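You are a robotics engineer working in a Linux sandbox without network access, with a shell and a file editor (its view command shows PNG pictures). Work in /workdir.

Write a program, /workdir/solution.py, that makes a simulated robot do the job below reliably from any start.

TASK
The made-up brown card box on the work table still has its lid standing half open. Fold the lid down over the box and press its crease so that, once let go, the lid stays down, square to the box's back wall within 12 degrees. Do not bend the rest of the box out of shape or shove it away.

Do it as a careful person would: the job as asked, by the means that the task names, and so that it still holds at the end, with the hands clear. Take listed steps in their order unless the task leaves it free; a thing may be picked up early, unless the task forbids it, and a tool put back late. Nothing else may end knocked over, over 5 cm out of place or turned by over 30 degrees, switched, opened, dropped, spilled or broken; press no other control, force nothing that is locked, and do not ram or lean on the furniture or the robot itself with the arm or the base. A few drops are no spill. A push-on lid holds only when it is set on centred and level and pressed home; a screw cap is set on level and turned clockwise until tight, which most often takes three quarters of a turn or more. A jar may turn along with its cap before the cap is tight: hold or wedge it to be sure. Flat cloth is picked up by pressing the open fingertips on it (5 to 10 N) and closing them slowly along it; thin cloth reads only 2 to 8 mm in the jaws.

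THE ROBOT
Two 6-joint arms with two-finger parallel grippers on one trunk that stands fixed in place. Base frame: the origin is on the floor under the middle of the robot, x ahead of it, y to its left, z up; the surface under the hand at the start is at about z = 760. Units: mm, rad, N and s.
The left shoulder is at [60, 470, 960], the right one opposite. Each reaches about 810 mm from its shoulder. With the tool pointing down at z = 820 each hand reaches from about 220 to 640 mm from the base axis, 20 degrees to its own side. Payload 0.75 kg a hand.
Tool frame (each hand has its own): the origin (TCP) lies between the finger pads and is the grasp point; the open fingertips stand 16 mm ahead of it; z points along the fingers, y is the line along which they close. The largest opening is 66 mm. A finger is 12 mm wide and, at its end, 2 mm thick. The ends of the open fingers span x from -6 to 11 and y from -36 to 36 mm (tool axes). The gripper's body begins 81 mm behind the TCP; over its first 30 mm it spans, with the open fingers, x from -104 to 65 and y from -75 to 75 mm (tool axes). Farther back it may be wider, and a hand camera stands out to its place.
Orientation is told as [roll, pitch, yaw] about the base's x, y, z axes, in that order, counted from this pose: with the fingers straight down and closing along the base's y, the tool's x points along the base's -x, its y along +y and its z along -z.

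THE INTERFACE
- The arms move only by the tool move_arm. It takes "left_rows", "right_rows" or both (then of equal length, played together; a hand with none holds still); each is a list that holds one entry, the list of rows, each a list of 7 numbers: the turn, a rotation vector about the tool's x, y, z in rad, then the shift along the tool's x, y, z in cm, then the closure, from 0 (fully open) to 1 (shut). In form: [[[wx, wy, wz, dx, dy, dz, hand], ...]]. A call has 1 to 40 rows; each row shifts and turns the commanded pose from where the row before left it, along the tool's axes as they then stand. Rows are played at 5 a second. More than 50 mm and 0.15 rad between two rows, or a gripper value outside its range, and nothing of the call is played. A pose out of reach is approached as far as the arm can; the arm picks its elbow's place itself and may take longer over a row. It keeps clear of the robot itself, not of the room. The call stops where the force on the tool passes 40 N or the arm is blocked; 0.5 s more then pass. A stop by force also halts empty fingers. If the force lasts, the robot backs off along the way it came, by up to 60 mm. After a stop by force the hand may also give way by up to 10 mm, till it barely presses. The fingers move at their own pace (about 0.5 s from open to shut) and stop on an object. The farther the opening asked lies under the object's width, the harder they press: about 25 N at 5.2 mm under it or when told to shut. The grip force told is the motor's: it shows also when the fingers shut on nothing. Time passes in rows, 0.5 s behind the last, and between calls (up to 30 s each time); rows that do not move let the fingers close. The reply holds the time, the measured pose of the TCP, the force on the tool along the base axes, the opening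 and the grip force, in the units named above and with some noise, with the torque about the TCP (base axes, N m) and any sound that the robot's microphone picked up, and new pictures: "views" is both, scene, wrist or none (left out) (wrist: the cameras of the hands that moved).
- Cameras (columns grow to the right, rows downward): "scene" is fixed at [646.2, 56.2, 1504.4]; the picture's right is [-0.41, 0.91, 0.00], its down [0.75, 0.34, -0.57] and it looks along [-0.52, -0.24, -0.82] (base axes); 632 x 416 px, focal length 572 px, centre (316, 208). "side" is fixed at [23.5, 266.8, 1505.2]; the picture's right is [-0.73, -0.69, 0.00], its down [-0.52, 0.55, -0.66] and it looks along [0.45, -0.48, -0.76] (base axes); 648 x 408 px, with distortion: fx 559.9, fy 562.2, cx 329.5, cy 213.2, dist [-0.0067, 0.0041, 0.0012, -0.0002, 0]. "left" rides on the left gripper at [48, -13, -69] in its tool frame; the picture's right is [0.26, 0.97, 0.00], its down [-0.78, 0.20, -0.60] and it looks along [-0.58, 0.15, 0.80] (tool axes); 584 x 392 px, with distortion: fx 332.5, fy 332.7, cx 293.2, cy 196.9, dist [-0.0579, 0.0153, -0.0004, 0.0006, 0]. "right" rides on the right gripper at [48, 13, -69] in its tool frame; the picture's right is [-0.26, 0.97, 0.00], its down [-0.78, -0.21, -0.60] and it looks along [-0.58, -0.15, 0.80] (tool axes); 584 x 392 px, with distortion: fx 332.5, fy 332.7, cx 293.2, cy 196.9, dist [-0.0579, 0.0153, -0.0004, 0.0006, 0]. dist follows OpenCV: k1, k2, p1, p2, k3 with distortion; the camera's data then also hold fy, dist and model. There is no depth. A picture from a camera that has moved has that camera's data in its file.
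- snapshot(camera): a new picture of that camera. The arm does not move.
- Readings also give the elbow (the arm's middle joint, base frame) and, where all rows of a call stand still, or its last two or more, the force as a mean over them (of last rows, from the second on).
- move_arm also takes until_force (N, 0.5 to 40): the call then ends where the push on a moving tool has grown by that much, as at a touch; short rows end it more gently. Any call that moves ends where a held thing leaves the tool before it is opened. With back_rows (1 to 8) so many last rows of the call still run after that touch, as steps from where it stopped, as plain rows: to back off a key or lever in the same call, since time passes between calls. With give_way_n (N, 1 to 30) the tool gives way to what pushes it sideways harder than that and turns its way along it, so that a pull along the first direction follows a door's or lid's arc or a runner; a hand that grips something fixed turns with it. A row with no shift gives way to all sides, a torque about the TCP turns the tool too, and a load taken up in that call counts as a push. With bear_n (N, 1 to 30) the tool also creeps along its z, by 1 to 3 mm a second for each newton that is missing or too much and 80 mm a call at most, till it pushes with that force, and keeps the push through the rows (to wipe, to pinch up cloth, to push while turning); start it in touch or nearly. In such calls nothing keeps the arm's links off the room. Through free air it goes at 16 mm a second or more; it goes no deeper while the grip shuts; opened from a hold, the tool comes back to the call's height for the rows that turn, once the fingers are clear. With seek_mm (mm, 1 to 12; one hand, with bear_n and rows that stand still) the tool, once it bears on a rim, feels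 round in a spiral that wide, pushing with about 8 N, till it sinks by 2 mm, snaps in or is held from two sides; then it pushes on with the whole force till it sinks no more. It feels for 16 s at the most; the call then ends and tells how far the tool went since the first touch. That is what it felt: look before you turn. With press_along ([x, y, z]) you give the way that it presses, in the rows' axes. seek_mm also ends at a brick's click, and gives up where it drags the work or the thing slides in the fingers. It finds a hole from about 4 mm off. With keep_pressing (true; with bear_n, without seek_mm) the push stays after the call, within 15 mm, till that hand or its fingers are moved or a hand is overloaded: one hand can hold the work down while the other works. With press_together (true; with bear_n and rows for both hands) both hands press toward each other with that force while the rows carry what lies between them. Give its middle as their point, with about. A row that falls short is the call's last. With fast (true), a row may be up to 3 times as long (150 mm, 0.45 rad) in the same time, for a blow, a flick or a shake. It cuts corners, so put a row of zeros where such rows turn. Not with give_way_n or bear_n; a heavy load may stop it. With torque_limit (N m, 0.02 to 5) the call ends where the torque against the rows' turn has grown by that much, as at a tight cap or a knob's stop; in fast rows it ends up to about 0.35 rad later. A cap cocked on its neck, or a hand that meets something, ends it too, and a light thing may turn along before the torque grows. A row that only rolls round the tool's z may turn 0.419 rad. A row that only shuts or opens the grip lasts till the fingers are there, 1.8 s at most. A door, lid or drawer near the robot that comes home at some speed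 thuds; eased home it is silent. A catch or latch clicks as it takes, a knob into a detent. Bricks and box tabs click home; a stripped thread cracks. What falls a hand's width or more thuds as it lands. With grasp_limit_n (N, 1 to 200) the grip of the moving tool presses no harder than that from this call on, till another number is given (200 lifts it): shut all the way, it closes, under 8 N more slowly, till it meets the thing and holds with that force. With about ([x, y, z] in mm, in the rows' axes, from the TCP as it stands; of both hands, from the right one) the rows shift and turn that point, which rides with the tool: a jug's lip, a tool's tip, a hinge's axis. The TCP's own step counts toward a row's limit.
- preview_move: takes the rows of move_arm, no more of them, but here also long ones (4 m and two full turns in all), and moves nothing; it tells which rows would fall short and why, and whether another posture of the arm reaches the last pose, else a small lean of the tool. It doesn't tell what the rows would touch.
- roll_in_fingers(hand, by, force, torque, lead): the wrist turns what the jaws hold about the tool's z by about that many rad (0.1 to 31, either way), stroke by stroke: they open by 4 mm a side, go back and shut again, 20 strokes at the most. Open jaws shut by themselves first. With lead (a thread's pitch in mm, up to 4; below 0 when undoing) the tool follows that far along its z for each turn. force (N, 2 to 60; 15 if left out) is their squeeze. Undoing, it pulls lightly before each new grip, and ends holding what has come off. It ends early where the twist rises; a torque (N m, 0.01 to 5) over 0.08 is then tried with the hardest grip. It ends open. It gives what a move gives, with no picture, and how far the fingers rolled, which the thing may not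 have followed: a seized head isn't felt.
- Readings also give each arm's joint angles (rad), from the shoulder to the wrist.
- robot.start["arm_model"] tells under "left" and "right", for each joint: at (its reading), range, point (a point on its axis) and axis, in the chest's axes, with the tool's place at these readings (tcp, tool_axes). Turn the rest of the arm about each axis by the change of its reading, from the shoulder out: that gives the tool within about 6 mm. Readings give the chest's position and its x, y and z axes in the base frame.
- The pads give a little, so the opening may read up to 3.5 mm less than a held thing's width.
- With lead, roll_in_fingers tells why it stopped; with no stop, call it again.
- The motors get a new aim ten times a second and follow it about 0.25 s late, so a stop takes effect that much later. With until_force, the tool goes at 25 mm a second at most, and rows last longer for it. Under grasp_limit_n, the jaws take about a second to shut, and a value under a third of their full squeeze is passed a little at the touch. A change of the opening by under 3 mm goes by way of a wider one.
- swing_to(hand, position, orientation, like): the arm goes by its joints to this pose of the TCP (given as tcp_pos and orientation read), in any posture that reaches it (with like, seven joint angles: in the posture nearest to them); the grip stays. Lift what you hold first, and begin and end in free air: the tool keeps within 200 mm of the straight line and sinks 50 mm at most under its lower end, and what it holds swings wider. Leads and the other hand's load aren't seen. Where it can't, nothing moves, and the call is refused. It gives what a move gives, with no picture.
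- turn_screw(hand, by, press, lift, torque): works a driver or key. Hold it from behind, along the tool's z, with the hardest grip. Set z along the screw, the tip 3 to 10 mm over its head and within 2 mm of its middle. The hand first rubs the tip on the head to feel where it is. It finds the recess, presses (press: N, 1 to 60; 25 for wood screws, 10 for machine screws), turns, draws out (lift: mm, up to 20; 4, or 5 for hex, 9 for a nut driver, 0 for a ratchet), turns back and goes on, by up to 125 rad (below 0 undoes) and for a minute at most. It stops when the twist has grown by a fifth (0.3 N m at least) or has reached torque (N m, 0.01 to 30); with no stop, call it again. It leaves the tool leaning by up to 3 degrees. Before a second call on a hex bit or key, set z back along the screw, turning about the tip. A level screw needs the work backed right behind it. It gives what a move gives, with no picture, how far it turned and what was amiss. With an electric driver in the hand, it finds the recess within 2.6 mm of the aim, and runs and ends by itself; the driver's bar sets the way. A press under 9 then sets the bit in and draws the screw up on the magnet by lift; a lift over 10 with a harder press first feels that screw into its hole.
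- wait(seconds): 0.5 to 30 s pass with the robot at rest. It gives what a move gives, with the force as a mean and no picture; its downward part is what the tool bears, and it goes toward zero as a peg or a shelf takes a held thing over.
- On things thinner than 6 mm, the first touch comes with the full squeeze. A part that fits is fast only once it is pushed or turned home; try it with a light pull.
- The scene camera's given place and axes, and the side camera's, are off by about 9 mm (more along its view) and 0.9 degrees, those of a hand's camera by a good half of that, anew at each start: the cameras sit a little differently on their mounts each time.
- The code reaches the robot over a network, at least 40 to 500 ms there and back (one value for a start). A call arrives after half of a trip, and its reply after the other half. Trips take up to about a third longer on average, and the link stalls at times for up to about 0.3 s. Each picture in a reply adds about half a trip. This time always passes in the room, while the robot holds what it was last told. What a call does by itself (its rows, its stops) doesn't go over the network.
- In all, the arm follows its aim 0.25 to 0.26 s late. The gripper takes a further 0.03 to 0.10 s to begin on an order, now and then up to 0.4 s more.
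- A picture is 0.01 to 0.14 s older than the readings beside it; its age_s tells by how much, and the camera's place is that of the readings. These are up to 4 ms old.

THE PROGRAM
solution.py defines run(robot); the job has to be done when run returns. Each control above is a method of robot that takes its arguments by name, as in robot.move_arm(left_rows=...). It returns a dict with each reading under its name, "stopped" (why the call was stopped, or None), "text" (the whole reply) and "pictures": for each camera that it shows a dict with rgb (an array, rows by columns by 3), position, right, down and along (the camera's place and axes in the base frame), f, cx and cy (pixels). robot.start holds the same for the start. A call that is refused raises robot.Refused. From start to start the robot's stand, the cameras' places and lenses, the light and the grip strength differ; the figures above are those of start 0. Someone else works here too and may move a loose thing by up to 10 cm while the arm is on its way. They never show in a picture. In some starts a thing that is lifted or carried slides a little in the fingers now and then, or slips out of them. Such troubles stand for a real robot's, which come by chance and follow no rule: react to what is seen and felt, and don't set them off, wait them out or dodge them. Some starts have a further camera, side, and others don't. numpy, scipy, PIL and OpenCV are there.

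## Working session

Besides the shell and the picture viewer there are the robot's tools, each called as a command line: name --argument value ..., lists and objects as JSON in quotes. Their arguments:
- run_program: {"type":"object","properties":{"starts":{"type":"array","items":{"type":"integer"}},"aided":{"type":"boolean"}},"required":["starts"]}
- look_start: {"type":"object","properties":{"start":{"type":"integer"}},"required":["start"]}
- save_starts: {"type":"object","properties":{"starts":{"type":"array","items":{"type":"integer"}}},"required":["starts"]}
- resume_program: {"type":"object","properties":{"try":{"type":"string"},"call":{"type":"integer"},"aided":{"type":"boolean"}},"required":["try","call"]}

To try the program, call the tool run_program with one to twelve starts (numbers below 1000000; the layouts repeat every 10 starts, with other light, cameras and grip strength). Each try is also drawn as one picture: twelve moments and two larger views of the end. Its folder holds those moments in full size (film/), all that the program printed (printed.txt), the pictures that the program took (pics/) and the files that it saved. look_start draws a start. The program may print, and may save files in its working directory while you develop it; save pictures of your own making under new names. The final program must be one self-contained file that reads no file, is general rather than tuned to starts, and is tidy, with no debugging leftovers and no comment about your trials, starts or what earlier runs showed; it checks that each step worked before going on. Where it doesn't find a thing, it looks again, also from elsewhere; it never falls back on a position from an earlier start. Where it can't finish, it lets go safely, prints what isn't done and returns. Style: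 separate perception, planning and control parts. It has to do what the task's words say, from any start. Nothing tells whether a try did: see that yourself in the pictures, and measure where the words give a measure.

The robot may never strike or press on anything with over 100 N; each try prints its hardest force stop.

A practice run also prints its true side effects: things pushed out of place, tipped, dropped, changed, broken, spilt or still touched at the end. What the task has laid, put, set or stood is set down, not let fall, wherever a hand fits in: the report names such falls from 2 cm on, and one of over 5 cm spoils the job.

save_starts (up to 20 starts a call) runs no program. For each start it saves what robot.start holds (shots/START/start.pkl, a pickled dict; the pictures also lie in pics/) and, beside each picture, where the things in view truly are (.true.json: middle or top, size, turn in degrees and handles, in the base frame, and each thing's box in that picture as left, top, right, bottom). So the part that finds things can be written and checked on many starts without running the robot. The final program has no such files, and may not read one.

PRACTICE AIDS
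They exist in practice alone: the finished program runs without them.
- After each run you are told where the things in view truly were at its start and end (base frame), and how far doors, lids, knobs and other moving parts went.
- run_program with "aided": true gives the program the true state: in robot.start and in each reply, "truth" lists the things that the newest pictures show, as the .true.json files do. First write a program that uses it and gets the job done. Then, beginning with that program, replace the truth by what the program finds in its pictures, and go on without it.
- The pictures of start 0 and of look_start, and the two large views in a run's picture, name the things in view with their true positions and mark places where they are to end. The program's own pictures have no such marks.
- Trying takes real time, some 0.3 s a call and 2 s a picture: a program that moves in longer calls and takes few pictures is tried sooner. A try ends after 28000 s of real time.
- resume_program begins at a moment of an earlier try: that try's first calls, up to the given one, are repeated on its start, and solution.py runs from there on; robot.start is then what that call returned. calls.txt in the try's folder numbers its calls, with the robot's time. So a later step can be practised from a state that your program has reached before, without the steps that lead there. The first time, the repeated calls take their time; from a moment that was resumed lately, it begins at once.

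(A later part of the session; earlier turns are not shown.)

```bash
cd /workdir; cut -c1-170 runs/009_start0/log.txt | sed -n 20,200p; for s in 13 7; do grep -E "PRESS|PRINT|\|F\||follow|measure" runs/009_start$s/log.txt | cut -c1-170; done
```

```text
        TRUE lid 85.2 pivot [388.0, 0.0, 843.0] axis [0.0, -1.0, 0.0] back 95.4
  > follow_box (331.8 3.7 762.9 yaw -5.3 fold 85.9 lean 4.3) tilt [-5.  -4.9] sup 1.00 view 0.09 0.3s crease [382.4  -0.9 846.2] inset 47.9
   r n=5 aim [336.4   4.6 884.3] tips [336.1   1.4 866.2] Fz -4.0
   r n=3 aim [337.9   7.4 912.4] tips [337.9   5.1 891.6] Fz -4.6
   r n=3 aim [375.2 -14.9 900.2] tips [373.6 -15.8 887.3] Fz -0.5
   r n=3 aim [372.9 -18.3 870.2] tips [374.3 -17.1 876.3] Fz 2.1
   r n=2 aim [372.9 -18.3 870.2] tips [374.2 -17.8 875. ] Fz 0.5
        TRUE lid 82.2 pivot [388.0, 0.0, 843.0] axis [0.0, -1.0, 0.0] back 95.7
  > follow_box (337.3 3.0 761.4 yaw -5.0 fold 84.8 lean 4.3) tilt [-5.6 -6. ] sup 0.99 view 0.12 0.5s crease [387.9  -1.4 844.7] inset 12.2
   r n=3 aim [380.2 -15.  900.2] tips [377.6 -18.7 880.2] Fz -2.6
   r n=3 aim [377.9 -18.4 870.2] tips [376.9 -19.5 872. ] Fz -1.8
   r n=2 aim [377.9 -18.4 870.2] tips [377.  -19.4 871.9] Fz -1.1
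        TRUE lid 82.2 pivot [388.0, 0.0, 843.0] axis [0.0, -1.0, 0.0] back 95.7
  > follow_box (337.4 3.7 761.6 yaw -4.9 fold 84.6 lean 4.3) tilt [-5.7 -6.1] sup 0.99 view 0.12 0.4s crease [388.   -0.7 844.8] inset 9.4
   r n=6 aim [375.6 -21.7 848.1] tips [375.7 -21.5 852.6] Fz 1.2
   r n=2 aim [375.1 -22.4 844.1] tips [375.6 -22.3 848.2] Fz 0.6
   r n=2 aim [374.6 -23.1 840.1] tips [375.5 -22.8 846.4] Fz 1.8
   r n=2 aim [374.1 -23.8 836.1] tips [376.1 -22.4 846.5] Fz 5.0
   r n=2 aim [374.1 -23.8 836.1] tips [376.2 -22.3 846.5] Fz 5.1
        TRUE lid 85.3 pivot [389.0, 0.0, 843.0] axis [0.0, -1.0, 0.0] back 95.4
  > follow_box (336.7 6.9 763.2 yaw -5.5 fold 86.4 lean 4.3) tilt [-5.2 -5.5] sup 1.00 view 0.06 0.2s crease [387.2   2.1 846.5] inset 8.7
   r n=2 aim [373.6 -24.4 832.6] tips [376.8 -21.6 846.3] Fz 8.7
   r n=2 aim [373.2 -25.1 829.1] tips [377.8 -20.9 846.1] Fz 14.8
   r n=10 aim [373.2 -25.1 829.1] tips [377.8 -20.7 846.1] Fz 10.3
  PRESS ok=True 5.1 -> 10.3
   r n=5 aim [378.6 -17.4 877.5] tips [377.8 -20.9 857.1] Fz -6.5
   r n=4 aim [381.  -13.9 914.9] tips [381.  -16.4 895.5] Fz -4.7
   r n=2 aim [381.4  10.  900.5] tips [382.7   7.5 901.5] Fz 3.0
   r n=3 aim [379.4   6.7 870.5] tips [381.6   5.3 872.9] Fz 1.1
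   r n=2 aim [379.4   6.7 870.5] tips [381.7   5.2 872.9] Fz 0.6
        TRUE lid 82.9 pivot [389.0, 1.0, 843.0] axis [0.0, -1.0, 0.0] back 95.7
  > follow_box (333.5 7.9 763.3 yaw -4.7 fold 86.1 lean 4.3) tilt [-5.4 -5.8] sup 0.98 view 0.08 0.3s crease [384.1   3.7 846.6] inset 2.5
   r n=3 aim [376.1  13.4 900.5] tips [375.6   8.9 876.2] Fz -8.3
   r n=3 aim [374.1  10.  870.5] tips [375.    8.9 873.3] Fz -0.2
   r n=2 aim [374.1  10.  870.5] tips [374.9   8.8 872.9] Fz -1.1
        TRUE lid 82.9 pivot [389.0, 1.0, 843.0] axis [0.0, -1.0, 0.0] back 95.7
  > follow_box (334.9 1.4 760.4 yaw -4.1 fold 86.1 lean 4.3) tilt [-6.1 -6. ] sup 0.96 view 0.09 0.5s crease [385.5  -2.2 843.7] inset 11.4
   r n=3 aim [379.4   7.6 900.5] tips [378.2   6.9 881.9] Fz -0.3
   r n=3 aim [377.4   4.2 870.5] tips [377.4   5.7 874.8] Fz 1.8
   r n=2 aim [377.4   4.2 870.5] tips [377.6   5.1 874.1] Fz 2.1
        TRUE lid 82.9 pivot [389.0, 1.0, 843.0] axis [0.0, -1.0, 0.0] back 95.7
  > follow_box (335.6 0.5 759.7 yaw -4.0 fold 85.9 lean 4.3) tilt [-6.4 -6.1] sup 0.97 view 0.09 0.3s crease [386.2  -3.1 843. ] inset 9.2
   r n=7 aim [375.    0.1 844.3] tips [375.8   0.9 849.9] Fz 5.0
   r n=2 aim [374.6  -0.6 840.3] tips [375.6   0.5 845.5] Fz 5.2
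   r n=2 aim [374.2  -1.3 836.3] tips [375.5   0.1 843.7] Fz 3.0
   r n=2 aim [373.7  -2.1 832.3] tips [376.4   0.1 843.8] Fz 9.9
   r n=2 aim [373.7  -2.1 832.3] tips [376.7   0.4 843.7] Fz 10.4
        TRUE lid 85.5 pivot [390.0, 2.0, 843.0] axis [0.0, -1.0, 0.0] back 95.2
  > follow_box (335.4 2.9 760.5 yaw -4.2 fold 86.1 lean 4.3) tilt [-6.2 -5.6] sup 0.91 view 0.06 0.2s crease [386.   -0.8 843.8] inset 9.4
   r n=2 aim [373.3  -2.8 828.8] tips [376.8   0.5 843.6] Fz 8.5
   r n=2 aim [372.9  -3.5 825.3] tips [377.7   1.1 843.2] Fz 10.9
   r n=2 aim [372.5  -4.2 821.8] tips [378.1   1.1 843.1] Fz 11.9
   r n=2 aim [372.   -5.  818.3] tips [378.8   1.6 843. ] Fz 14.5
   r n=2 aim [371.6  -5.8 814.8] tips [379.1   2.  842.9] Fz 15.9
   r n=2 aim [371.1  -6.6 811.3] tips [379.7   2.2 842.8] Fz 23.9
   r n=10 aim [371.1  -6.6 811.3] tips [379.3   2.6 842.8] Fz 17.2
  PRESS ok=True 10.4 -> 17.2
   r n=5 aim [376.6   2.7 860.2] tips [377.5   1.4 844.4] Fz -1.0
   r n=4 aim [379.7   8.2 907.6] tips [380.3   7.  889.3] Fz -2.8
   r n=2 aim [381.2  29.3 897.8] tips [382.3  27.6 900.4] Fz 3.3
   r n=3 aim [379.5  25.8 867.8] tips [381.4  25.1 871.8] Fz 1.9
   r n=2 aim [379.5  25.8 867.8] tips [381.3  25.  871.4] Fz 2.4
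        TRUE lid 83.7 pivot [392.0, 4.0, 843.0] axis [0.0, -1.0, 0.0] back 95.7
  > follow_box (333.2 -1.6 760.4 yaw -3.9 fold 86.1 lean 4.3) tilt [-6.  -5.6] sup 0.97 view 0.07 0.4s crease [383.8  -5.  843.7] inset 4.6
   r n=2 aim [377.4  26.3 897.8] tips [379.3  23.6 877.2] Fz -1.5
   r n=3 aim [375.7  22.7 867.8] tips [378.3  22.3 871.8] Fz 3.6
   r n=2 aim [375.7  22.7 867.8] tips [378.3  22.3 871.5] Fz 4.1
        TRUE lid 83.7 pivot [392.0, 4.0, 843.0] axis [0.0, -1.0, 0.0] back 95.7
  > follow_box (332.5 -1.5 761.1 yaw -4.3 fold 86.1 lean 4.3) tilt [-5.6 -5.6] sup 0.98 view 0.07 0.4s crease [383.1  -5.3 844.4] inset 6.8
   r n=6 aim [374.   19.2 845.6] tips [376.3  19.7 851.1] Fz 4.4
   r n=2 aim [373.6  18.4 841.6] tips [376.3  18.6 846.4] Fz 3.6
   r n=2 aim [373.3  17.7 837.6] tips [375.5  17.2 841.1] Fz 0.4
   r n=2 aim [372.9  16.9 833.6] tips [376.   17.4 840.8] Fz 7.3
   r n=2 aim [372.9  16.9 833.6] tips [376.1  17.6 840.5] Fz 7.4
        TRUE lid 85.2 pivot [392.0, 4.0, 843.0] axis [0.0, -1.0, 0.0] back 95.4
  > follow_box (334.5 1.0 757.7 yaw -4.9 fold 85.8 lean 4.3) tilt [-5.3 -5.4] sup 0.85 view 0.07 0.4s crease [385.   -3.4 841. ] inset 10.7
   r n=2 aim [372.5  16.2 830.1] tips [376.3  17.6 840.3] Fz 7.3
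   r n=2 aim [372.2  15.5 826.6] tips [376.8  17.6 840.5] Fz 8.9
   r n=2 aim [371.8  14.7 823.1] tips [377.1  18.  840.4] Fz 13.1
   r n=2 aim [371.5  14.  819.6] tips [377.8  18.2 840. ] Fz 13.8
   r n=2 aim [371.1  13.2 816.1] tips [378.4  18.4 840. ] Fz 17.8
   r n=10 aim [371.1  13.2 816.1] tips [379.   18.7 839.7] Fz 17.3
  PRESS ok=True 7.4 -> 17.3
   r n=5 aim [375.5  22.4 865.3] tips [376.6  18.5 844.8] Fz -3.1
   r n=4 aim [377.9  27.3 909.4] tips [378.4  23.9 885.6] Fz -9.0
   r n=10 aim [ 377.3   26.1 1024. ] tips [ 379.2   26.4 1005.7] Fz 3.7
   r n=11 aim [ 217.  -143.7  988. ] tips [ 219.9 -142.9  983.4] Fz 1.1
   r n=2 aim [ 217.  -143.7  988. ] tips [ 219.  -144.3  982.5] Fz 1.8
        TRUE lid 83.7 pivot [394.0, 5.0, 843.0] axis [0.01, -1.0, 0.0] back 95.7
  > measure_box (344.6 -2.9 760.4 yaw -4.9 fold 84.2 lean 5.0) tilt [-4.2 -5.2] sup 0.98 view 1.00 0.6s 
   r n=10 aim [ 293.9 -360.  1033.9] tips [ 293.8 -359.7 1032. ] Fz -8.3
PRINT Done: the crease is pressed and the lid stays 5.8 degrees off square.
  > measure_box (337.5 6.3 759.8 yaw 2.2 fold 39.1 lean 4.2) tilt [1.8 2.1] sup 0.99 view 1.00 0.5s 
  > follow_box (342.8 1.6 762.3 yaw 1.7 fold 39.4 lean 4.2) tilt [1.7 2.7] sup 0.98 view 0.32 0.6s crease [393.7   3.1 845.6] inset 51.8
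  > follow_box (341.2 2.5 762.6 yaw 1.6 fold 86.1 lean 4.2) tilt [1.9 2.9] sup 1.00 view 0.17 0.5s crease [392.1   4.  845.9] inset 48.7
  > follow_box (342.2 -2.0 762.9 yaw 2.6 fold 85.0 lean 4.2) tilt [1.2 1.9] sup 0.96 view 0.14 0.5s crease [393.1   0.3 846.2] inset 8.1
  > follow_box (342.1 -0.7 763.1 yaw 2.6 fold 86.0 lean 4.2) tilt [1.4 2.1] sup 1.00 view 0.08 0.3s crease [392.9   1.6 846.3] inset 10.3
  PRESS ok=True 5.2 -> 17.7
  > follow_box (344.2 0.5 763.9 yaw 2.7 fold 85.3 lean 4.2) tilt [1.2 1.5] sup 0.96 view 0.11 0.3s crease [395.    2.8 847.2] inset 9.6
  > follow_box (344.9 1.2 763.1 yaw 2.6 fold 86.6 lean 4.2) tilt [1.4 1.5] sup 0.97 view 0.08 0.7s crease [395.7   3.5 846.4] inset 12.2
  PRESS ok=True 5.3 -> 13.6
  > follow_box (346.4 5.6 765.0 yaw 1.7 fold 86.1 lean 4.2) tilt [2.2 1.2] sup 0.97 view 0.08 0.4s crease [397.2   7.1 848.3] inset 8.9
  > follow_box (345.5 2.7 765.8 yaw 3.2 fold 86.4 lean 4.2) tilt [1.1 1.3] sup 0.92 view 0.08 0.3s crease [396.3   5.5 849.1] inset 9.6
  PRESS ok=True 4.5 -> 14.6
      |F| 29.1
  > measure_box (342.1 7.7 759.8 yaw 2.9 fold 83.4 lean 5.1) tilt [1.7 1.8] sup 0.97 view 1.00 0.4s 
PRINT Done: the crease is pressed and the lid stays 6.6 degrees off square.
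  > measure_box (328.2 -93.5 760.4 yaw 1.3 fold 40.3 lean 3.3) tilt [-1.4 -0.8] sup 0.99 view 1.00 0.7s 
  > follow_box (336.1 -102.2 761.4 yaw 1.3 fold 39.7 lean 3.3) tilt [-1.1 -1.1] sup 0.97 view 0.22 0.4s crease [ 388.2 -101.   844.8] inset 49.7
  > follow_box (333.4 -99.5 761.8 yaw 0.9 fold 86.5 lean 3.3) tilt [-1.4 -1.3] sup 1.00 view 0.08 0.3s crease [385.5 -98.7 845.2] inset 47.5
  > follow_box (336.1 -103.4 762.0 yaw 1.5 fold 85.4 lean 3.3) tilt [-2.2 -2.4] sup 0.98 view 0.12 0.4s crease [ 388.2 -102.   845.3] inset 9.5
  > follow_box (335.8 -102.2 761.4 yaw 1.1 fold 87.0 lean 3.3) tilt [-2. -2.] sup 1.00 view 0.06 0.3s crease [ 388.  -101.2  844.7] inset 11.1
  PRESS ok=True 5.8 -> 14.1
  > follow_box (338.8 -102.8 761.5 yaw 1.7 fold 86.2 lean 3.3) tilt [-2.2 -2.8] sup 0.94 view 0.11 0.3s crease [ 390.9 -101.3  844.8] inset 9.2
  > follow_box (338.4 -101.3 761.4 yaw 1.4 fold 87.0 lean 3.4) tilt [-2.1 -2.4] sup 0.99 view 0.05 0.2s crease [ 390.5 -100.   844.8] inset 11.0
  PRESS ok=True 6.5 -> 14.3
  > follow_box (341.0 -100.2 761.7 yaw 1.5 fold 86.7 lean 3.4) tilt [-1.8 -2.6] sup 0.96 view 0.12 0.3s crease [393.  -98.8 845.1] inset 8.5
  > follow_box (340.5 -101.0 761.7 yaw 1.9 fold 86.7 lean 3.4) tilt [-2.2 -2.7] sup 0.96 view 0.06 0.4s crease [392.5 -99.3 845. ] inset 10.6
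  PRESS ok=True 5.3 -> 14.0
  > measure_box (334.2 -89.2 761.8 yaw 1.7 fold 82.7 lean 5.1) tilt [-1.7 -1. ] sup 0.97 view 1.00 0.5s 
PRINT Done: the crease is pressed and the lid stays 7.3 degrees off square.
```

run_program --starts '[19,21,22,25,28,33,34,36,41,45]' --aided true

```text
start 19: the program ran to its end; ended at 122 s after 77 calls; force stops 0; side effects: none; picture: runs/010_start19/film.png
truly, at the start (base frame, mm): kraft box lid middle [349.0, 0.0, 885.0], turned to 39.1 degrees (shut 90.0, open 0.0); kraft box right lip tab middle [302.0, -87.0, 903.0], turned to 90.0 degrees (shut 90.0, open 0.0); kraft box right lid flap middle [338.0, -92.0, 874.0], turned to 77.0 degrees (shut 90.0, open 0.0); kraft box left lip tab middle [302.0, 87.0, 903.0], turned to 90.0 degrees (shut 90.0, open 0.0); kraft box lid lip middle [293.0, 0.0, 917.0], turned to 79.4 degrees (shut 90.0, open 0.0); kraft box left lid flap middle [338.0, 92.0, 874.0], turned to 77.0 degrees (shut 90.0, open 0.0); kraft box right side wall middle [339.0, -86.0, 801.0], turned to 90.0 degrees (shut 90.0, open 0.0); kraft box back wall middle [393.0, 0.0, 802.0], turned to 94.9 degrees (shut 90.0, open 0.0); kraft box left front flap middle [325.0, 85.0, 801.0], turned to 90.0 degrees (shut 90.0, open 0.0); kraft box front wall middle [283.0, 0.0, 801.0], turned to 91.2 degrees (shut 90.0, open 0.0); kraft box left side wall middle [339.0, 86.0, 801.0], turned to 90.0 degrees (shut 90.0, open 0.0); top blank left front flap middle [505.0, -338.0, 783.0], turned to -0.0 degrees (shut 90.0, open 0.0); second blank left front flap middle [506.0, -338.0, 782.0], turned to -0.0 degrees (shut 90.0, open 0.0); third blank left front flap middle [507.0, -337.0, 781.0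], turned to -0.0 degrees (shut 90.0, open 0.0); fourth blank left front flap middle [506.0, -337.0, 781.0], turned to -0.0 degrees (shut 90.0, open 0.0); fifth blank left front flap middle [507.0, -337.0, 780.0], turned to -0.0 degrees (shut 90.0, open 0.0)
truly, at the end (base frame, mm): kraft box lid middle [334.0, 2.0, 845.0], turned to 82.7 degrees (shut 90.0, open 0.0); top blank left front flap middle [505.0, -338.0, 783.0], turned to -0.0 degrees (shut 90.0, open 0.0); second blank left front flap middle [506.0, -338.0, 782.0], turned to -0.0 degrees (shut 90.0, open 0.0); third blank left front flap middle [507.0, -337.0, 781.0], turned to -0.0 degrees (shut 90.0, open 0.0); fourth blank left front flap middle [506.0, -337.0, 781.0], turned to -0.0 degrees (shut 90.0, open 0.0); fifth blank left front flap middle [507.0, -337.0, 780.0], turned to -0.0 degrees (shut 90.0, open 0.0); sixth blank left front flap middle [506.0, -336.0, 779.0], turned to -0.0 degrees (shut 90.0, open 0.0); seventh blank left front flap middle [508.0, -335.0, 778.0], turned to -0.0 degrees (shut 90.0, open 0.0); eighth blank left front flap middle [508.0, -335.0, 777.0], turned to -0.0 degrees (shut 90.0, open 0.0); ninth blank left front flap middle [507.0, -335.0, 777.0], turned to -0.0 degrees (shut 90.0, open 0.0); top blank front wall middle [497.0, -464.0, 783.0], turned to -0.1 degrees (shut 90.0, open 0.0); tenth blank left front flap middle [508.0, -334.0, 776.0], turned to -0.0 degrees (shut 90.0, open 0.0); eleventh blank left front flap middle [507.0, -330.0, 775.0], turned to -0.0 degrees (shut 90.0, open 0.0); twelfth blank left front flap middle [507.0, -330.0, 774.0], turned to -0.0 degrees (shut 90.0, open 0.0); fourth blank front wall middle [498.0, -463.0, 781.0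], turned to -0.1 degrees (shut 90.0, open 0.0); thirteenth blank left front flap middle [507.0, -330.0, 774.0], turned to -0.0 degrees (shut 90.0, open 0.0)
truly, parts that move: kraft box lid turns from 90 (shut) to 0 (open) degrees: 39.1 at the start, 39.1 to 85.6 on the way, 82.7 at the end; kraft box right lip tab turns from 90 (shut) to 0 (open) degrees: 90 at the start, 90 to 90 on the way, 90 at the end; kraft box right lid flap turns from 90 (shut) to 0 (open) degrees: 77 at the start, 77 to 77 on the way, 77 at the end; kraft box left lip tab turns from 90 (shut) to 0 (open) degrees: 90 at the start, 90 to 90 on the way, 90 at the end; kraft box lid lip turns from 90 (shut) to 0 (open) degrees: 79.4 at the start, 79 to 79.4 on the way, 79 at the end; kraft box left lid flap turns from 90 (shut) to 0 (open) degrees: 77 at the start, 77 to 77 on the way, 77 at the end; kraft box right side wall turns from 90 (shut) to 0 (open) degrees: 90 at the start, 90 to 90.1 on the way, 90 at the end; kraft box back wall turns from 90 (shut) to 0 (open) degrees: 94.9 at the start, 94.9 to 95.7 on the way, 95.7 at the end
Done: the crease is pressed and the lid stays 7.2 degrees off square.

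start 21: the program ran to its end; ended at 127 s after 67 calls; force stops 0; side effects: none; picture: runs/010_start21/film.png
truly, at the start (base frame, mm): kraft box lid middle [349.0, -100.0, 885.0], turned to 39.1 degrees (shut 90.0, open 0.0); kraft box left lip tab middle [302.0, -13.0, 903.0], turned to 90.0 degrees (shut 90.0, open 0.0); kraft box left lid flap middle [338.0, -8.0, 874.0], turned to 77.0 degrees (shut 90.0, open 0.0); kraft box lid lip middle [293.0, -100.0, 917.0], turned to 79.4 degrees (shut 90.0, open 0.0); kraft box right lip tab middle [302.0, -187.0, 903.0], turned to 90.0 degrees (shut 90.0, open 0.0); kraft box left front flap middle [324.0, -15.0, 801.0], turned to 90.0 degrees (shut 90.0, open 0.0); kraft box left side wall middle [339.0, -14.0, 801.0], turned to 90.0 degrees (shut 90.0, open 0.0); kraft box right lid flap middle [338.0, -192.0, 874.0], turned to 77.0 degrees (shut 90.0, open 0.0); kraft box front wall middle [283.0, -100.0, 801.0], turned to 91.2 degrees (shut 90.0, open 0.0); top blank left front flap middle [505.0, -438.0, 783.0], turned to -0.0 degrees (shut 90.0, open 0.0); second blank left front flap middle [506.0, -438.0, 782.0], turned to -0.0 degrees (shut 90.0, open 0.0); third blank left front flap middle [507.0, -437.0, 781.0], turned to -0.0 degrees (shut 90.0, open 0.0); fourth blank left front flap middle [506.0, -437.0, 781.0], turned to -0.0 degrees (shut 90.0, open 0.0); sixth blank left front flap middle [506.0, -436.0, 779.0], turned to -0.0 degrees (shut 90.0, open 0.0); seventh blank left front flap middle [507.0, -435.0, 778.0], turned to -0.0 degrees (shut 90.0, open 0.0); eleventh blank left front flap middle [507.0, -430.0, 775.0], turned to -0.0 degrees (shut 90.0, open 0.0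)
truly, at the end (base frame, mm): kraft box lid middle [334.0, -94.0, 845.0], turned to 82.4 degrees (shut 90.0, open 0.0); kraft box right lid flap middle [334.0, -187.0, 830.0], turned to 77.0 degrees (shut 90.0, open 0.0); kraft box right side wall middle [344.0, -180.0, 801.0], turned to 90.0 degrees (shut 90.0, open 0.0); kraft box right back flap middle [380.0, -178.0, 800.0], turned to 94.0 degrees (shut 90.0, open 0.0); kraft box lid lip middle [272.0, -95.0, 829.0], turned to 79.0 degrees (shut 90.0, open 0.0); top blank left front flap middle [505.0, -438.0, 783.0], turned to -0.0 degrees (shut 90.0, open 0.0); third blank left front flap middle [507.0, -437.0, 781.0], turned to -0.0 degrees (shut 90.0, open 0.0); fourth blank left front flap middle [506.0, -437.0, 781.0], turned to -0.0 degrees (shut 90.0, open 0.0); fifth blank left front flap middle [507.0, -437.0, 780.0], turned to -0.0 degrees (shut 90.0, open 0.0); sixth blank left front flap middle [506.0, -436.0, 779.0], turned to -0.0 degrees (shut 90.0, open 0.0); seventh blank left front flap middle [507.0, -435.0, 778.0], turned to -0.0 degrees (shut 90.0, open 0.0); eleventh blank left front flap middle [507.0, -430.0, 775.0], turned to -0.0 degrees (shut 90.0, open 0.0); ninth blank left front flap middle [507.0, -435.0, 777.0], turned to -0.0 degrees (shut 90.0, open 0.0); thirteenth blank left front flap middle [507.0, -430.0, 774.0], turned to -0.0 degrees (shut 90.0, open 0.0); fourteenth blank left front flap middle [507.0, -429.0, 773.0], turned to -0.0 degrees (shut 90.0, open 0.0); fifteenth blank left front flap middle [508.0, -428.0, 772.0], turned to -0.0 degrees (shut 90.0, open 0.0)
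truly, parts that move: kraft box lid turns from 90 (shut) to 0 (open) degrees: 39.1 at the start, 39.1 to 85.2 on the way, 82.4 at the end; kraft box left lip tab turns from 90 (shut) to 0 (open) degrees: 90 at the start, 90 to 90 on the way, 90 at the end; kraft box left lid flap turns from 90 (shut) to 0 (open) degrees: 77 at the start, 77 to 77 on the way, 77 at the end; kraft box lid lip turns from 90 (shut) to 0 (open) degrees: 79.4 at the start, 79 to 79.4 on the way, 79 at the end; kraft box right lip tab turns from 90 (shut) to 0 (open) degrees: 90 at the start, 90 to 90 on the way, 90 at the end; kraft box left front flap turns from 90 (shut) to 0 (open) degrees: 90 at the start, 90 to 90 on the way, 90 at the end; kraft box left side wall turns from 90 (shut) to 0 (open) degrees: 90 at the start, 90 to 90 on the way, 90 at the end; kraft box right lid flap turns from 90 (shut) to 0 (open) degrees: 77 at the start, 77 to 77 on the way, 77 at the end
Done: the crease is pressed and the lid stays 7.3 degrees off square.

start 22: the program ran to its end; ended at 104 s after 65 calls; force stops 0; side effects: none; picture: runs/010_start22/film.png
truly, at the start (base frame, mm): kraft box lid middle [349.0, -50.0, 885.0], turned to 39.1 degrees (shut 90.0, open 0.0); kraft box left lid flap middle [338.0, 42.0, 874.0], turned to 77.0 degrees (shut 90.0, open 0.0); kraft box lid lip middle [293.0, -50.0, 917.0], turned to 79.4 degrees (shut 90.0, open 0.0); kraft box right lip tab middle [302.0, -137.0, 903.0], turned to 90.0 degrees (shut 90.0, open 0.0); kraft box right lid flap middle [338.0, -142.0, 874.0], turned to 77.0 degrees (shut 90.0, open 0.0); kraft box left side wall middle [339.0, 36.0, 801.0], turned to 90.0 degrees (shut 90.0, open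 0.0); kraft box right back flap middle [376.0, -134.0, 801.0], turned to 94.0 degrees (shut 90.0, open 0.0); kraft box back wall middle [393.0, -50.0, 802.0], turned to 94.9 degrees (shut 90.0, open 0.0); kraft box right side wall middle [339.0, -136.0, 801.0], turned to 90.0 degrees (shut 90.0, open 0.0); kraft box front wall middle [283.0, -50.0, 801.0], turned to 91.2 degrees (shut 90.0, open 0.0); kraft box right front flap middle [325.0, -135.0, 801.0], turned to 90.0 degrees (shut 90.0, open 0.0); kraft box middle [339.0, -50.0, 760.0], turned -90.0 degrees; top blank left front flap middle [506.0, -388.0, 783.0], turned to -0.0 degrees (shut 90.0, open 0.0); second blank left front flap middle [506.0, -388.0, 782.0], turned to -0.0 degrees (shut 90.0, open 0.0); third blank left front flap middle [507.0, -387.0, 781.0], turned to -0.0 degrees (shut 90.0, open 0.0); fourth blank left front flap middle [506.0, -387.0, 781.0], turned to -0.0 degrees (shut 90.0, open 0.0)
truly, at the end (base frame, mm): kraft box lid middle [334.0, -46.0, 845.0], turned to 82.5 degrees (shut 90.0, open 0.0); kraft box right lid flap middle [334.0, -138.0, 830.0], turned to 77.0 degrees (shut 90.0, open 0.0); top blank left front flap middle [506.0, -388.0, 783.0], turned to -0.0 degrees (shut 90.0, open 0.0); second blank left front flap middle [506.0, -388.0, 782.0], turned to -0.0 degrees (shut 90.0, open 0.0); third blank left front flap middle [507.0, -387.0, 781.0], turned to -0.0 degrees (shut 90.0, open 0.0); fourth blank left front flap middle [506.0, -387.0, 781.0], turned to -0.0 degrees (shut 90.0, open 0.0); fifth blank left front flap middle [507.0, -386.0, 780.0], turned to -0.0 degrees (shut 90.0, open 0.0); sixth blank left front flap middle [506.0, -386.0, 779.0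], turned to -0.0 degrees (shut 90.0, open 0.0); kraft box right front flap middle [329.0, -131.0, 801.0], turned to 90.0 degrees (shut 90.0, open 0.0); kraft box right side wall middle [343.0, -132.0, 801.0], turned to 90.0 degrees (shut 90.0, open 0.0); seventh blank left front flap middle [508.0, -385.0, 778.0], turned to -0.0 degrees (shut 90.0, open 0.0); eighth blank left front flap middle [508.0, -385.0, 777.0], turned to -0.0 degrees (shut 90.0, open 0.0); ninth blank left front flap middle [507.0, -384.0, 777.0], turned to -0.0 degrees (shut 90.0, open 0.0); eleventh blank left front flap middle [507.0, -380.0, 775.0], turned to -0.0 degrees (shut 90.0, open 0.0); tenth blank left front flap middle [508.0, -384.0, 776.0], turned to -0.0 degrees (shut 90.0, open 0.0); twelfth blank left front flap middle [507.0, -380.0, 774.0], turned to -0.0 degrees (shut 90.0, open 0.0)
truly, parts that move: kraft box lid turns from 90 (shut) to 0 (open) degrees: 39.1 at the start, 39.1 to 85.4 on the way, 82.5 at the end; kraft box left lid flap turns from 90 (shut) to 0 (open) degrees: 77 at the start, 77 to 77 on the way, 77 at the end; kraft box lid lip turns from 90 (shut) to 0 (open) degrees: 79.4 at the start, 79 to 79.4 on the way, 79 at the end; kraft box right lip tab turns from 90 (shut) to 0 (open) degrees: 90 at the start, 90 to 90 on the way, 90 at the end; kraft box right lid flap turns from 90 (shut) to 0 (open) degrees: 77 at the start, 77 to 77 on the way, 77 at the end; kraft box left side wall turns from 90 (shut) to 0 (open) degrees: 90 at the start, 90 to 90 on the way, 90 at the end; kraft box right back flap turns from 90 (shut) to 0 (open) degrees: 94 at the start, 94 to 94 on the way, 94 at the end; kraft box back wall turns from 90 (shut) to 0 (open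) degrees: 94.9 at the start, 94.9 to 95.8 on the way, 95.7 at the end
Done: the crease is pressed and the lid stays 7.3 degrees off square.

start 25: the program ran to its end; ended at 125 s after 61 calls; force stops 0; side effects: none; picture: runs/010_start25/film.png
truly, at the start (base frame, mm): kraft box lid middle [349.0, -50.0, 885.0], turned to 39.1 degrees (shut 90.0, open 0.0); kraft box left lip tab middle [302.0, 37.0, 903.0], turned to 90.0 degrees (shut 90.0, open 0.0); kraft box left lid flap middle [338.0, 42.0, 874.0], turned to 77.0 degrees (shut 90.0, open 0.0); kraft box lid lip middle [293.0, -50.0, 917.0], turned to 79.4 degrees (shut 90.0, open 0.0); kraft box right lip tab middle [302.0, -137.0, 903.0], turned to 90.0 degrees (shut 90.0, open 0.0); kraft box right lid flap middle [338.0, -142.0, 874.0], turned to 77.0 degrees (shut 90.0, open 0.0); kraft box left front flap middle [325.0, 35.0, 801.0], turned to 90.0 degrees (shut 90.0, open 0.0); kraft box left side wall middle [339.0, 36.0, 801.0], turned to 90.0 degrees (shut 90.0, open 0.0); kraft box left back flap middle [376.0, 34.0, 801.0], turned to 94.0 degrees (shut 90.0, open 0.0); kraft box right back flap middle [376.0, -134.0, 801.0], turned to 94.0 degrees (shut 90.0, open 0.0); kraft box right side wall middle [339.0, -136.0, 801.0], turned to 90.0 degrees (shut 90.0, open 0.0); kraft box front wall middle [283.0, -50.0, 801.0], turned to 91.2 degrees (shut 90.0, open 0.0); kraft box right front flap middle [325.0, -135.0, 801.0], turned to 90.0 degrees (shut 90.0, open 0.0); kraft box back wall middle [393.0, -50.0, 802.0], turned to 94.9 degrees (shut 90.0, open 0.0); top blank left front flap middle [506.0, -388.0, 783.0], turned to -0.0 degrees (shut 90.0, open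 0.0); second blank left front flap middle [506.0, -388.0, 782.0], turned to -0.0 degrees (shut 90.0, open 0.0)
truly, at the end (base frame, mm): kraft box lid middle [333.0, -47.0, 845.0], turned to 82.5 degrees (shut 90.0, open 0.0); kraft box right lid flap middle [333.0, -140.0, 830.0], turned to 77.0 degrees (shut 90.0, open 0.0); kraft box right lip tab middle [287.0, -135.0, 825.0], turned to 90.0 degrees (shut 90.0, open 0.0); kraft box right front flap middle [328.0, -132.0, 801.0], turned to 90.0 degrees (shut 90.0, open 0.0); kraft box right side wall middle [343.0, -133.0, 801.0], turned to 90.0 degrees (shut 90.0, open 0.0); top blank left front flap middle [506.0, -388.0, 783.0], turned to -0.0 degrees (shut 90.0, open 0.0); third blank left front flap middle [507.0, -387.0, 781.0], turned to -0.0 degrees (shut 90.0, open 0.0); fourth blank left front flap middle [506.0, -387.0, 781.0], turned to -0.0 degrees (shut 90.0, open 0.0); sixth blank left front flap middle [506.0, -386.0, 779.0], turned to -0.0 degrees (shut 90.0, open 0.0); seventh blank left front flap middle [508.0, -385.0, 778.0], turned to -0.0 degrees (shut 90.0, open 0.0); ninth blank left front flap middle [507.0, -384.0, 777.0], turned to -0.0 degrees (shut 90.0, open 0.0); eleventh blank left front flap middle [507.0, -380.0, 775.0], turned to -0.0 degrees (shut 90.0, open 0.0); twelfth blank left front flap middle [507.0, -380.0, 774.0], turned to -0.0 degrees (shut 90.0, open 0.0); thirteenth blank left front flap middle [507.0, -380.0, 774.0], turned to -0.0 degrees (shut 90.0, open 0.0); kraft box right back flap middle [379.0, -131.0, 800.0], turned to 94.0 degrees (shut 90.0, open 0.0); fourteenth blank left front flap middle [507.0, -379.0, 773.0], turned to -0.0 degrees (shut 90.0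, open 0.0)
truly, parts that move: kraft box lid turns from 90 (shut) to 0 (open) degrees: 39.1 at the start, 39.1 to 85.3 on the way, 82.5 at the end; kraft box left lip tab turns from 90 (shut) to 0 (open) degrees: 90 at the start, 90 to 90 on the way, 90 at the end; kraft box left lid flap turns from 90 (shut) to 0 (open) degrees: 77 at the start, 77 to 77 on the way, 77 at the end; kraft box lid lip turns from 90 (shut) to 0 (open) degrees: 79.4 at the start, 79 to 79.4 on the way, 79 at the end; kraft box right lip tab turns from 90 (shut) to 0 (open) degrees: 90 at the start, 90 to 90 on the way, 90 at the end; kraft box right lid flap turns from 90 (shut) to 0 (open) degrees: 77 at the start, 77 to 77 on the way, 77 at the end; kraft box left front flap turns from 90 (shut) to 0 (open) degrees: 90 at the start, 90 to 90 on the way, 90 at the end; kraft box left side wall turns from 90 (shut) to 0 (open) degrees: 90 at the start, 90 to 90 on the way, 90 at the end
Done: the crease is pressed and the lid stays 7.5 degrees off square.

start 28: the program ran to its end; ended at 132 s after 82 calls; force stops 0; side effects: none; picture: runs/010_start28/film.png
truly, at the start (base frame, mm): kraft box lid middle [349.0, -50.0, 885.0], turned to 39.1 degrees (shut 90.0, open 0.0); kraft box left lip tab middle [302.0, 37.0, 903.0], turned to 90.0 degrees (shut 90.0, open 0.0); kraft box left lid flap middle [338.0, 42.0, 874.0], turned to 77.0 degrees (shut 90.0, open 0.0); kraft box right lip tab middle [302.0, -137.0, 903.0], turned to 90.0 degrees (shut 90.0, open 0.0); kraft box lid lip middle [293.0, -50.0, 917.0], turned to 79.4 degrees (shut 90.0, open 0.0); kraft box right lid flap middle [338.0, -142.0, 874.0], turned to 77.0 degrees (shut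 90.0, open 0.0); kraft box left side wall middle [339.0, 36.0, 801.0], turned to 90.0 degrees (shut 90.0, open 0.0); kraft box left front flap middle [325.0, 35.0, 801.0], turned to 90.0 degrees (shut 90.0, open 0.0); kraft box left back flap middle [376.0, 33.0, 801.0], turned to 94.0 degrees (shut 90.0, open 0.0); kraft box back wall middle [393.0, -50.0, 802.0], turned to 94.9 degrees (shut 90.0, open 0.0); kraft box front wall middle [283.0, -50.0, 801.0], turned to 91.2 degrees (shut 90.0, open 0.0); kraft box right front flap middle [324.0, -135.0, 801.0], turned to 90.0 degrees (shut 90.0, open 0.0); kraft box right side wall middle [339.0, -136.0, 801.0], turned to 90.0 degrees (shut 90.0, open 0.0); kraft box right back flap middle [376.0, -134.0, 801.0], turned to 94.0 degrees (shut 90.0, open 0.0); kraft box middle [339.0, -50.0, 760.0], turned -90.0 degrees; top blank left front flap middle [505.0, -388.0, 783.0], turned to -0.0 degrees (shut 90.0, open 0.0)
truly, at the end (base frame, mm): kraft box lid middle [334.0, -45.0, 845.0], turned to 82.5 degrees (shut 90.0, open 0.0); kraft box right lid flap middle [334.0, -138.0, 830.0], turned to 77.0 degrees (shut 90.0, open 0.0); top blank left front flap middle [505.0, -388.0, 783.0], turned to -0.0 degrees (shut 90.0, open 0.0); third blank left front flap middle [507.0, -387.0, 781.0], turned to -0.0 degrees (shut 90.0, open 0.0); fourth blank left front flap middle [506.0, -387.0, 781.0], turned to -0.0 degrees (shut 90.0, open 0.0); kraft box right front flap middle [329.0, -130.0, 801.0], turned to 90.0 degrees (shut 90.0, open 0.0); kraft box right side wall middle [344.0, -131.0, 801.0], turned to 90.0 degrees (shut 90.0, open 0.0); sixth blank left front flap middle [506.0, -386.0, 779.0], turned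 to -0.0 degrees (shut 90.0, open 0.0); seventh blank left front flap middle [508.0, -385.0, 778.0], turned to -0.0 degrees (shut 90.0, open 0.0); ninth blank left front flap middle [507.0, -385.0, 777.0], turned to -0.0 degrees (shut 90.0, open 0.0); eleventh blank left front flap middle [507.0, -380.0, 775.0], turned to -0.0 degrees (shut 90.0, open 0.0); thirteenth blank left front flap middle [507.0, -380.0, 774.0], turned to -0.0 degrees (shut 90.0, open 0.0); fourteenth blank left front flap middle [507.0, -379.0, 773.0], turned to -0.0 degrees (shut 90.0, open 0.0); fifteenth blank left front flap middle [508.0, -378.0, 772.0], turned to -0.0 degrees (shut 90.0, open 0.0); sixteenth blank left front flap middle [507.0, -378.0, 771.0], turned to -0.0 degrees (shut 90.0, open 0.0); seventeenth blank left front flap middle [508.0, -377.0, 770.0], turned to -0.0 degrees (shut 90.0, open 0.0)
truly, parts that move: kraft box lid turns from 90 (shut) to 0 (open) degrees: 39.1 at the start, 39.1 to 85.3 on the way, 82.5 at the end; kraft box left lip tab turns from 90 (shut) to 0 (open) degrees: 90 at the start, 90 to 90 on the way, 90 at the end; kraft box left lid flap turns from 90 (shut) to 0 (open) degrees: 77 at the start, 77 to 77 on the way, 77 at the end; kraft box right lip tab turns from 90 (shut) to 0 (open) degrees: 90 at the start, 90 to 90 on the way, 90 at the end; kraft box lid lip turns from 90 (shut) to 0 (open) degrees: 79.4 at the start, 79 to 79.4 on the way, 79 at the end; kraft box right lid flap turns from 90 (shut) to 0 (open) degrees: 77 at the start, 77 to 77 on the way, 77 at the end; kraft box left side wall turns from 90 (shut) to 0 (open) degrees: 90 at the start, 90 to 90 on the way, 90 at the end; kraft box left front flap turns from 90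 (shut) to 0 (open) degrees: 90 at the start, 90 to 90 on the way, 90 at the end
Done: the crease is pressed and the lid stays 7.3 degrees off square.

start 33: the program ran to its end; ended at 111 s after 65 calls; force stops 0; side effects: none; picture: runs/010_start33/film.png
truly, at the start (base frame, mm): kraft box lid middle [349.0, 0.0, 885.0], turned to 39.1 degrees (shut 90.0, open 0.0); kraft box left lip tab middle [302.0, 87.0, 903.0], turned to 90.0 degrees (shut 90.0, open 0.0); kraft box right lip tab middle [302.0, -87.0, 903.0], turned to 90.0 degrees (shut 90.0, open 0.0); kraft box lid lip middle [293.0, 0.0, 917.0], turned to 79.4 degrees (shut 90.0, open 0.0); kraft box left lid flap middle [338.0, 92.0, 874.0], turned to 77.0 degrees (shut 90.0, open 0.0); kraft box right lid flap middle [338.0, -92.0, 874.0], turned to 77.0 degrees (shut 90.0, open 0.0); kraft box left front flap middle [325.0, 85.0, 801.0], turned to 90.0 degrees (shut 90.0, open 0.0); kraft box right front flap middle [324.0, -85.0, 801.0], turned to 90.0 degrees (shut 90.0, open 0.0); kraft box left side wall middle [339.0, 86.0, 801.0], turned to 90.0 degrees (shut 90.0, open 0.0); kraft box right side wall middle [339.0, -86.0, 801.0], turned to 90.0 degrees (shut 90.0, open 0.0); kraft box front wall middle [283.0, 0.0, 801.0], turned to 91.2 degrees (shut 90.0, open 0.0); kraft box left back flap middle [376.0, 83.0, 801.0], turned to 94.0 degrees (shut 90.0, open 0.0); kraft box right back flap middle [376.0, -84.0, 801.0], turned to 94.0 degrees (shut 90.0, open 0.0); kraft box back wall middle [393.0, 0.0, 802.0], turned to 94.9 degrees (shut 90.0, open 0.0); kraft box middle [339.0, 0.0, 760.0], turned -90.0 degrees; top blank left front flap middle [505.0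, -338.0, 783.0], turned to -0.0 degrees (shut 90.0, open 0.0)
truly, at the end (base frame, mm): kraft box lid middle [334.0, 3.0, 844.0], turned to 83.3 degrees (shut 90.0, open 0.0); top blank left front flap middle [505.0, -338.0, 783.0], turned to -0.0 degrees (shut 90.0, open 0.0); second blank left front flap middle [506.0, -338.0, 782.0], turned to -0.0 degrees (shut 90.0, open 0.0); third blank left front flap middle [507.0, -337.0, 781.0], turned to -0.0 degrees (shut 90.0, open 0.0); fourth blank left front flap middle [506.0, -337.0, 781.0], turned to -0.0 degrees (shut 90.0, open 0.0); fifth blank left front flap middle [507.0, -337.0, 780.0], turned to -0.0 degrees (shut 90.0, open 0.0); sixth blank left front flap middle [506.0, -336.0, 779.0], turned to -0.0 degrees (shut 90.0, open 0.0); seventh blank left front flap middle [508.0, -335.0, 778.0], turned to -0.0 degrees (shut 90.0, open 0.0); eighth blank left front flap middle [508.0, -335.0, 777.0], turned to -0.0 degrees (shut 90.0, open 0.0); ninth blank left front flap middle [507.0, -335.0, 777.0], turned to -0.0 degrees (shut 90.0, open 0.0); eleventh blank left front flap middle [507.0, -330.0, 775.0], turned to -0.0 degrees (shut 90.0, open 0.0); tenth blank left front flap middle [508.0, -334.0, 776.0], turned to -0.0 degrees (shut 90.0, open 0.0); twelfth blank left front flap middle [507.0, -330.0, 774.0], turned to -0.0 degrees (shut 90.0, open 0.0); thirteenth blank left front flap middle [507.0, -330.0, 774.0], turned to -0.0 degrees (shut 90.0, open 0.0); kraft box left lid flap middle [333.0, 96.0, 829.0], turned to 77.0 degrees (shut 90.0, open 0.0); kraft box right lid flap middle [334.0, -89.0, 829.0], turned to 77.0 degrees (shut 90.0, open 0.0)
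truly, parts that move: kraft box lid turns from 90 (shut) to 0 (open) degrees: 39.1 at the start, 39.1 to 86.1 on the way, 83.3 at the end; kraft box left lip tab turns from 90 (shut) to 0 (open) degrees: 90 at the start, 90 to 90 on the way, 90 at the end; kraft box right lip tab turns from 90 (shut) to 0 (open) degrees: 90 at the start, 90 to 90 on the way, 90 at the end; kraft box lid lip turns from 90 (shut) to 0 (open) degrees: 79.4 at the start, 79 to 79.4 on the way, 79 at the end; kraft box left lid flap turns from 90 (shut) to 0 (open) degrees: 77 at the start, 77 to 77 on the way, 77 at the end; kraft box right lid flap turns from 90 (shut) to 0 (open) degrees: 77 at the start, 77 to 77 on the way, 77 at the end; kraft box left front flap turns from 90 (shut) to 0 (open) degrees: 90 at the start, 90 to 90 on the way, 90 at the end; kraft box right front flap turns from 90 (shut) to 0 (open) degrees: 90 at the start, 90 to 90 on the way, 90 at the end
Done: the crease is pressed and the lid stays 6.3 degrees off square.

start 34: the program ran to its end; ended at 113 s after 65 calls; force stops 0; side effects: none; picture: runs/010_start34/film.png
truly, at the start (base frame, mm): kraft box lid middle [349.0, -100.0, 885.0], turned to 39.1 degrees (shut 90.0, open 0.0); kraft box left lip tab middle [302.0, -13.0, 903.0], turned to 90.0 degrees (shut 90.0, open 0.0); kraft box left lid flap middle [338.0, -8.0, 874.0], turned to 77.0 degrees (shut 90.0, open 0.0); kraft box right lip tab middle [302.0, -187.0, 903.0], turned to 90.0 degrees (shut 90.0, open 0.0); kraft box right lid flap middle [338.0, -192.0, 874.0], turned to 77.0 degrees (shut 90.0, open 0.0); kraft box lid lip middle [293.0, -100.0, 917.0], turned to 79.4 degrees (shut 90.0, open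 0.0); kraft box left side wall middle [339.0, -14.0, 801.0], turned to 90.0 degrees (shut 90.0, open 0.0); kraft box left front flap middle [324.0, -15.0, 801.0], turned to 90.0 degrees (shut 90.0, open 0.0); kraft box left back flap middle [376.0, -17.0, 801.0], turned to 94.0 degrees (shut 90.0, open 0.0); kraft box right side wall middle [339.0, -186.0, 801.0], turned to 90.0 degrees (shut 90.0, open 0.0); kraft box right back flap middle [376.0, -184.0, 801.0], turned to 94.0 degrees (shut 90.0, open 0.0); kraft box back wall middle [393.0, -100.0, 802.0], turned to 94.9 degrees (shut 90.0, open 0.0); kraft box front wall middle [283.0, -100.0, 801.0], turned to 91.2 degrees (shut 90.0, open 0.0); top blank left front flap middle [505.0, -438.0, 783.0], turned to -0.0 degrees (shut 90.0, open 0.0); second blank left front flap middle [506.0, -438.0, 782.0], turned to -0.0 degrees (shut 90.0, open 0.0); third blank left front flap middle [507.0, -437.0, 781.0], turned to -0.0 degrees (shut 90.0, open 0.0)
truly, at the end (base frame, mm): kraft box lid middle [335.0, -95.0, 845.0], turned to 82.6 degrees (shut 90.0, open 0.0); kraft box right lid flap middle [335.0, -187.0, 829.0], turned to 77.0 degrees (shut 90.0, open 0.0); kraft box right side wall middle [345.0, -181.0, 801.0], turned to 90.0 degrees (shut 90.0, open 0.0); kraft box right back flap middle [381.0, -178.0, 800.0], turned to 94.0 degrees (shut 90.0, open 0.0); top blank left front flap middle [505.0, -438.0, 783.0], turned to -0.0 degrees (shut 90.0, open 0.0); second blank left front flap middle [506.0, -438.0, 782.0], turned to -0.0 degrees (shut 90.0, open 0.0); kraft box lid lip middle [273.0, -95.0, 829.0], turned to 79.0 degrees (shut 90.0, open 0.0); third blank left front flap middle [507.0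, -437.0, 781.0], turned to -0.0 degrees (shut 90.0, open 0.0); fourth blank left front flap middle [506.0, -437.0, 781.0], turned to -0.0 degrees (shut 90.0, open 0.0); fifth blank left front flap middle [507.0, -437.0, 780.0], turned to -0.0 degrees (shut 90.0, open 0.0); sixth blank left front flap middle [506.0, -436.0, 779.0], turned to -0.0 degrees (shut 90.0, open 0.0); seventh blank left front flap middle [507.0, -435.0, 778.0], turned to -0.0 degrees (shut 90.0, open 0.0); eighth blank left front flap middle [508.0, -435.0, 777.0], turned to -0.0 degrees (shut 90.0, open 0.0); eleventh blank left front flap middle [507.0, -430.0, 775.0], turned to -0.0 degrees (shut 90.0, open 0.0); ninth blank left front flap middle [507.0, -435.0, 777.0], turned to -0.0 degrees (shut 90.0, open 0.0); twelfth blank left front flap middle [507.0, -430.0, 774.0], turned to -0.0 degrees (shut 90.0, open 0.0)
truly, parts that move: kraft box lid turns from 90 (shut) to 0 (open) degrees: 39.1 at the start, 39.1 to 85.4 on the way, 82.6 at the end; kraft box left lip tab turns from 90 (shut) to 0 (open) degrees: 90 at the start, 90 to 90 on the way, 90 at the end; kraft box left lid flap turns from 90 (shut) to 0 (open) degrees: 77 at the start, 77 to 77 on the way, 77 at the end; kraft box right lip tab turns from 90 (shut) to 0 (open) degrees: 90 at the start, 90 to 90 on the way, 90 at the end; kraft box right lid flap turns from 90 (shut) to 0 (open) degrees: 77 at the start, 77 to 77 on the way, 77 at the end; kraft box lid lip turns from 90 (shut) to 0 (open) degrees: 79.4 at the start, 79 to 79.4 on the way, 79 at the end; kraft box left side wall turns from 90 (shut) to 0 (open) degrees: 90 at the start, 90 to 90 on the way, 90 at the end; kraft box left front flap turns from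 90 (shut) to 0 (open) degrees: 90 at the start, 90 to 90 on the way, 90 at the end
Done: the crease is pressed and the lid stays 7.2 degrees off square.

start 36: the program ran to its end; ended at 102 s after 62 calls; force stops 0; side effects: none; picture: runs/010_start36/film.png
truly, at the start (base frame, mm): kraft box lid middle [349.0, 0.0, 885.0], turned to 39.1 degrees (shut 90.0, open 0.0); kraft box right lip tab middle [302.0, -87.0, 903.0], turned to 90.0 degrees (shut 90.0, open 0.0); kraft box left lip tab middle [302.0, 87.0, 903.0], turned to 90.0 degrees (shut 90.0, open 0.0); kraft box left lid flap middle [338.0, 92.0, 874.0], turned to 77.0 degrees (shut 90.0, open 0.0); kraft box right lid flap middle [338.0, -92.0, 874.0], turned to 77.0 degrees (shut 90.0, open 0.0); kraft box lid lip middle [293.0, 0.0, 917.0], turned to 79.4 degrees (shut 90.0, open 0.0); kraft box left side wall middle [339.0, 86.0, 801.0], turned to 90.0 degrees (shut 90.0, open 0.0); kraft box left front flap middle [325.0, 85.0, 801.0], turned to 90.0 degrees (shut 90.0, open 0.0); kraft box right front flap middle [325.0, -85.0, 801.0], turned to 90.0 degrees (shut 90.0, open 0.0); kraft box right side wall middle [339.0, -86.0, 801.0], turned to 90.0 degrees (shut 90.0, open 0.0); kraft box back wall middle [393.0, 0.0, 802.0], turned to 94.9 degrees (shut 90.0, open 0.0); kraft box front wall middle [283.0, 0.0, 801.0], turned to 91.2 degrees (shut 90.0, open 0.0); kraft box middle [339.0, 0.0, 760.0], turned -90.0 degrees; top blank left front flap middle [506.0, -338.0, 783.0], turned to -0.0 degrees (shut 90.0, open 0.0); second blank left front flap middle [506.0, -338.0, 782.0], turned to -0.0 degrees (shut 90.0, open 0.0); third blank left front flap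 middle [507.0, -337.0, 781.0], turned to -0.0 degrees (shut 90.0, open 0.0)
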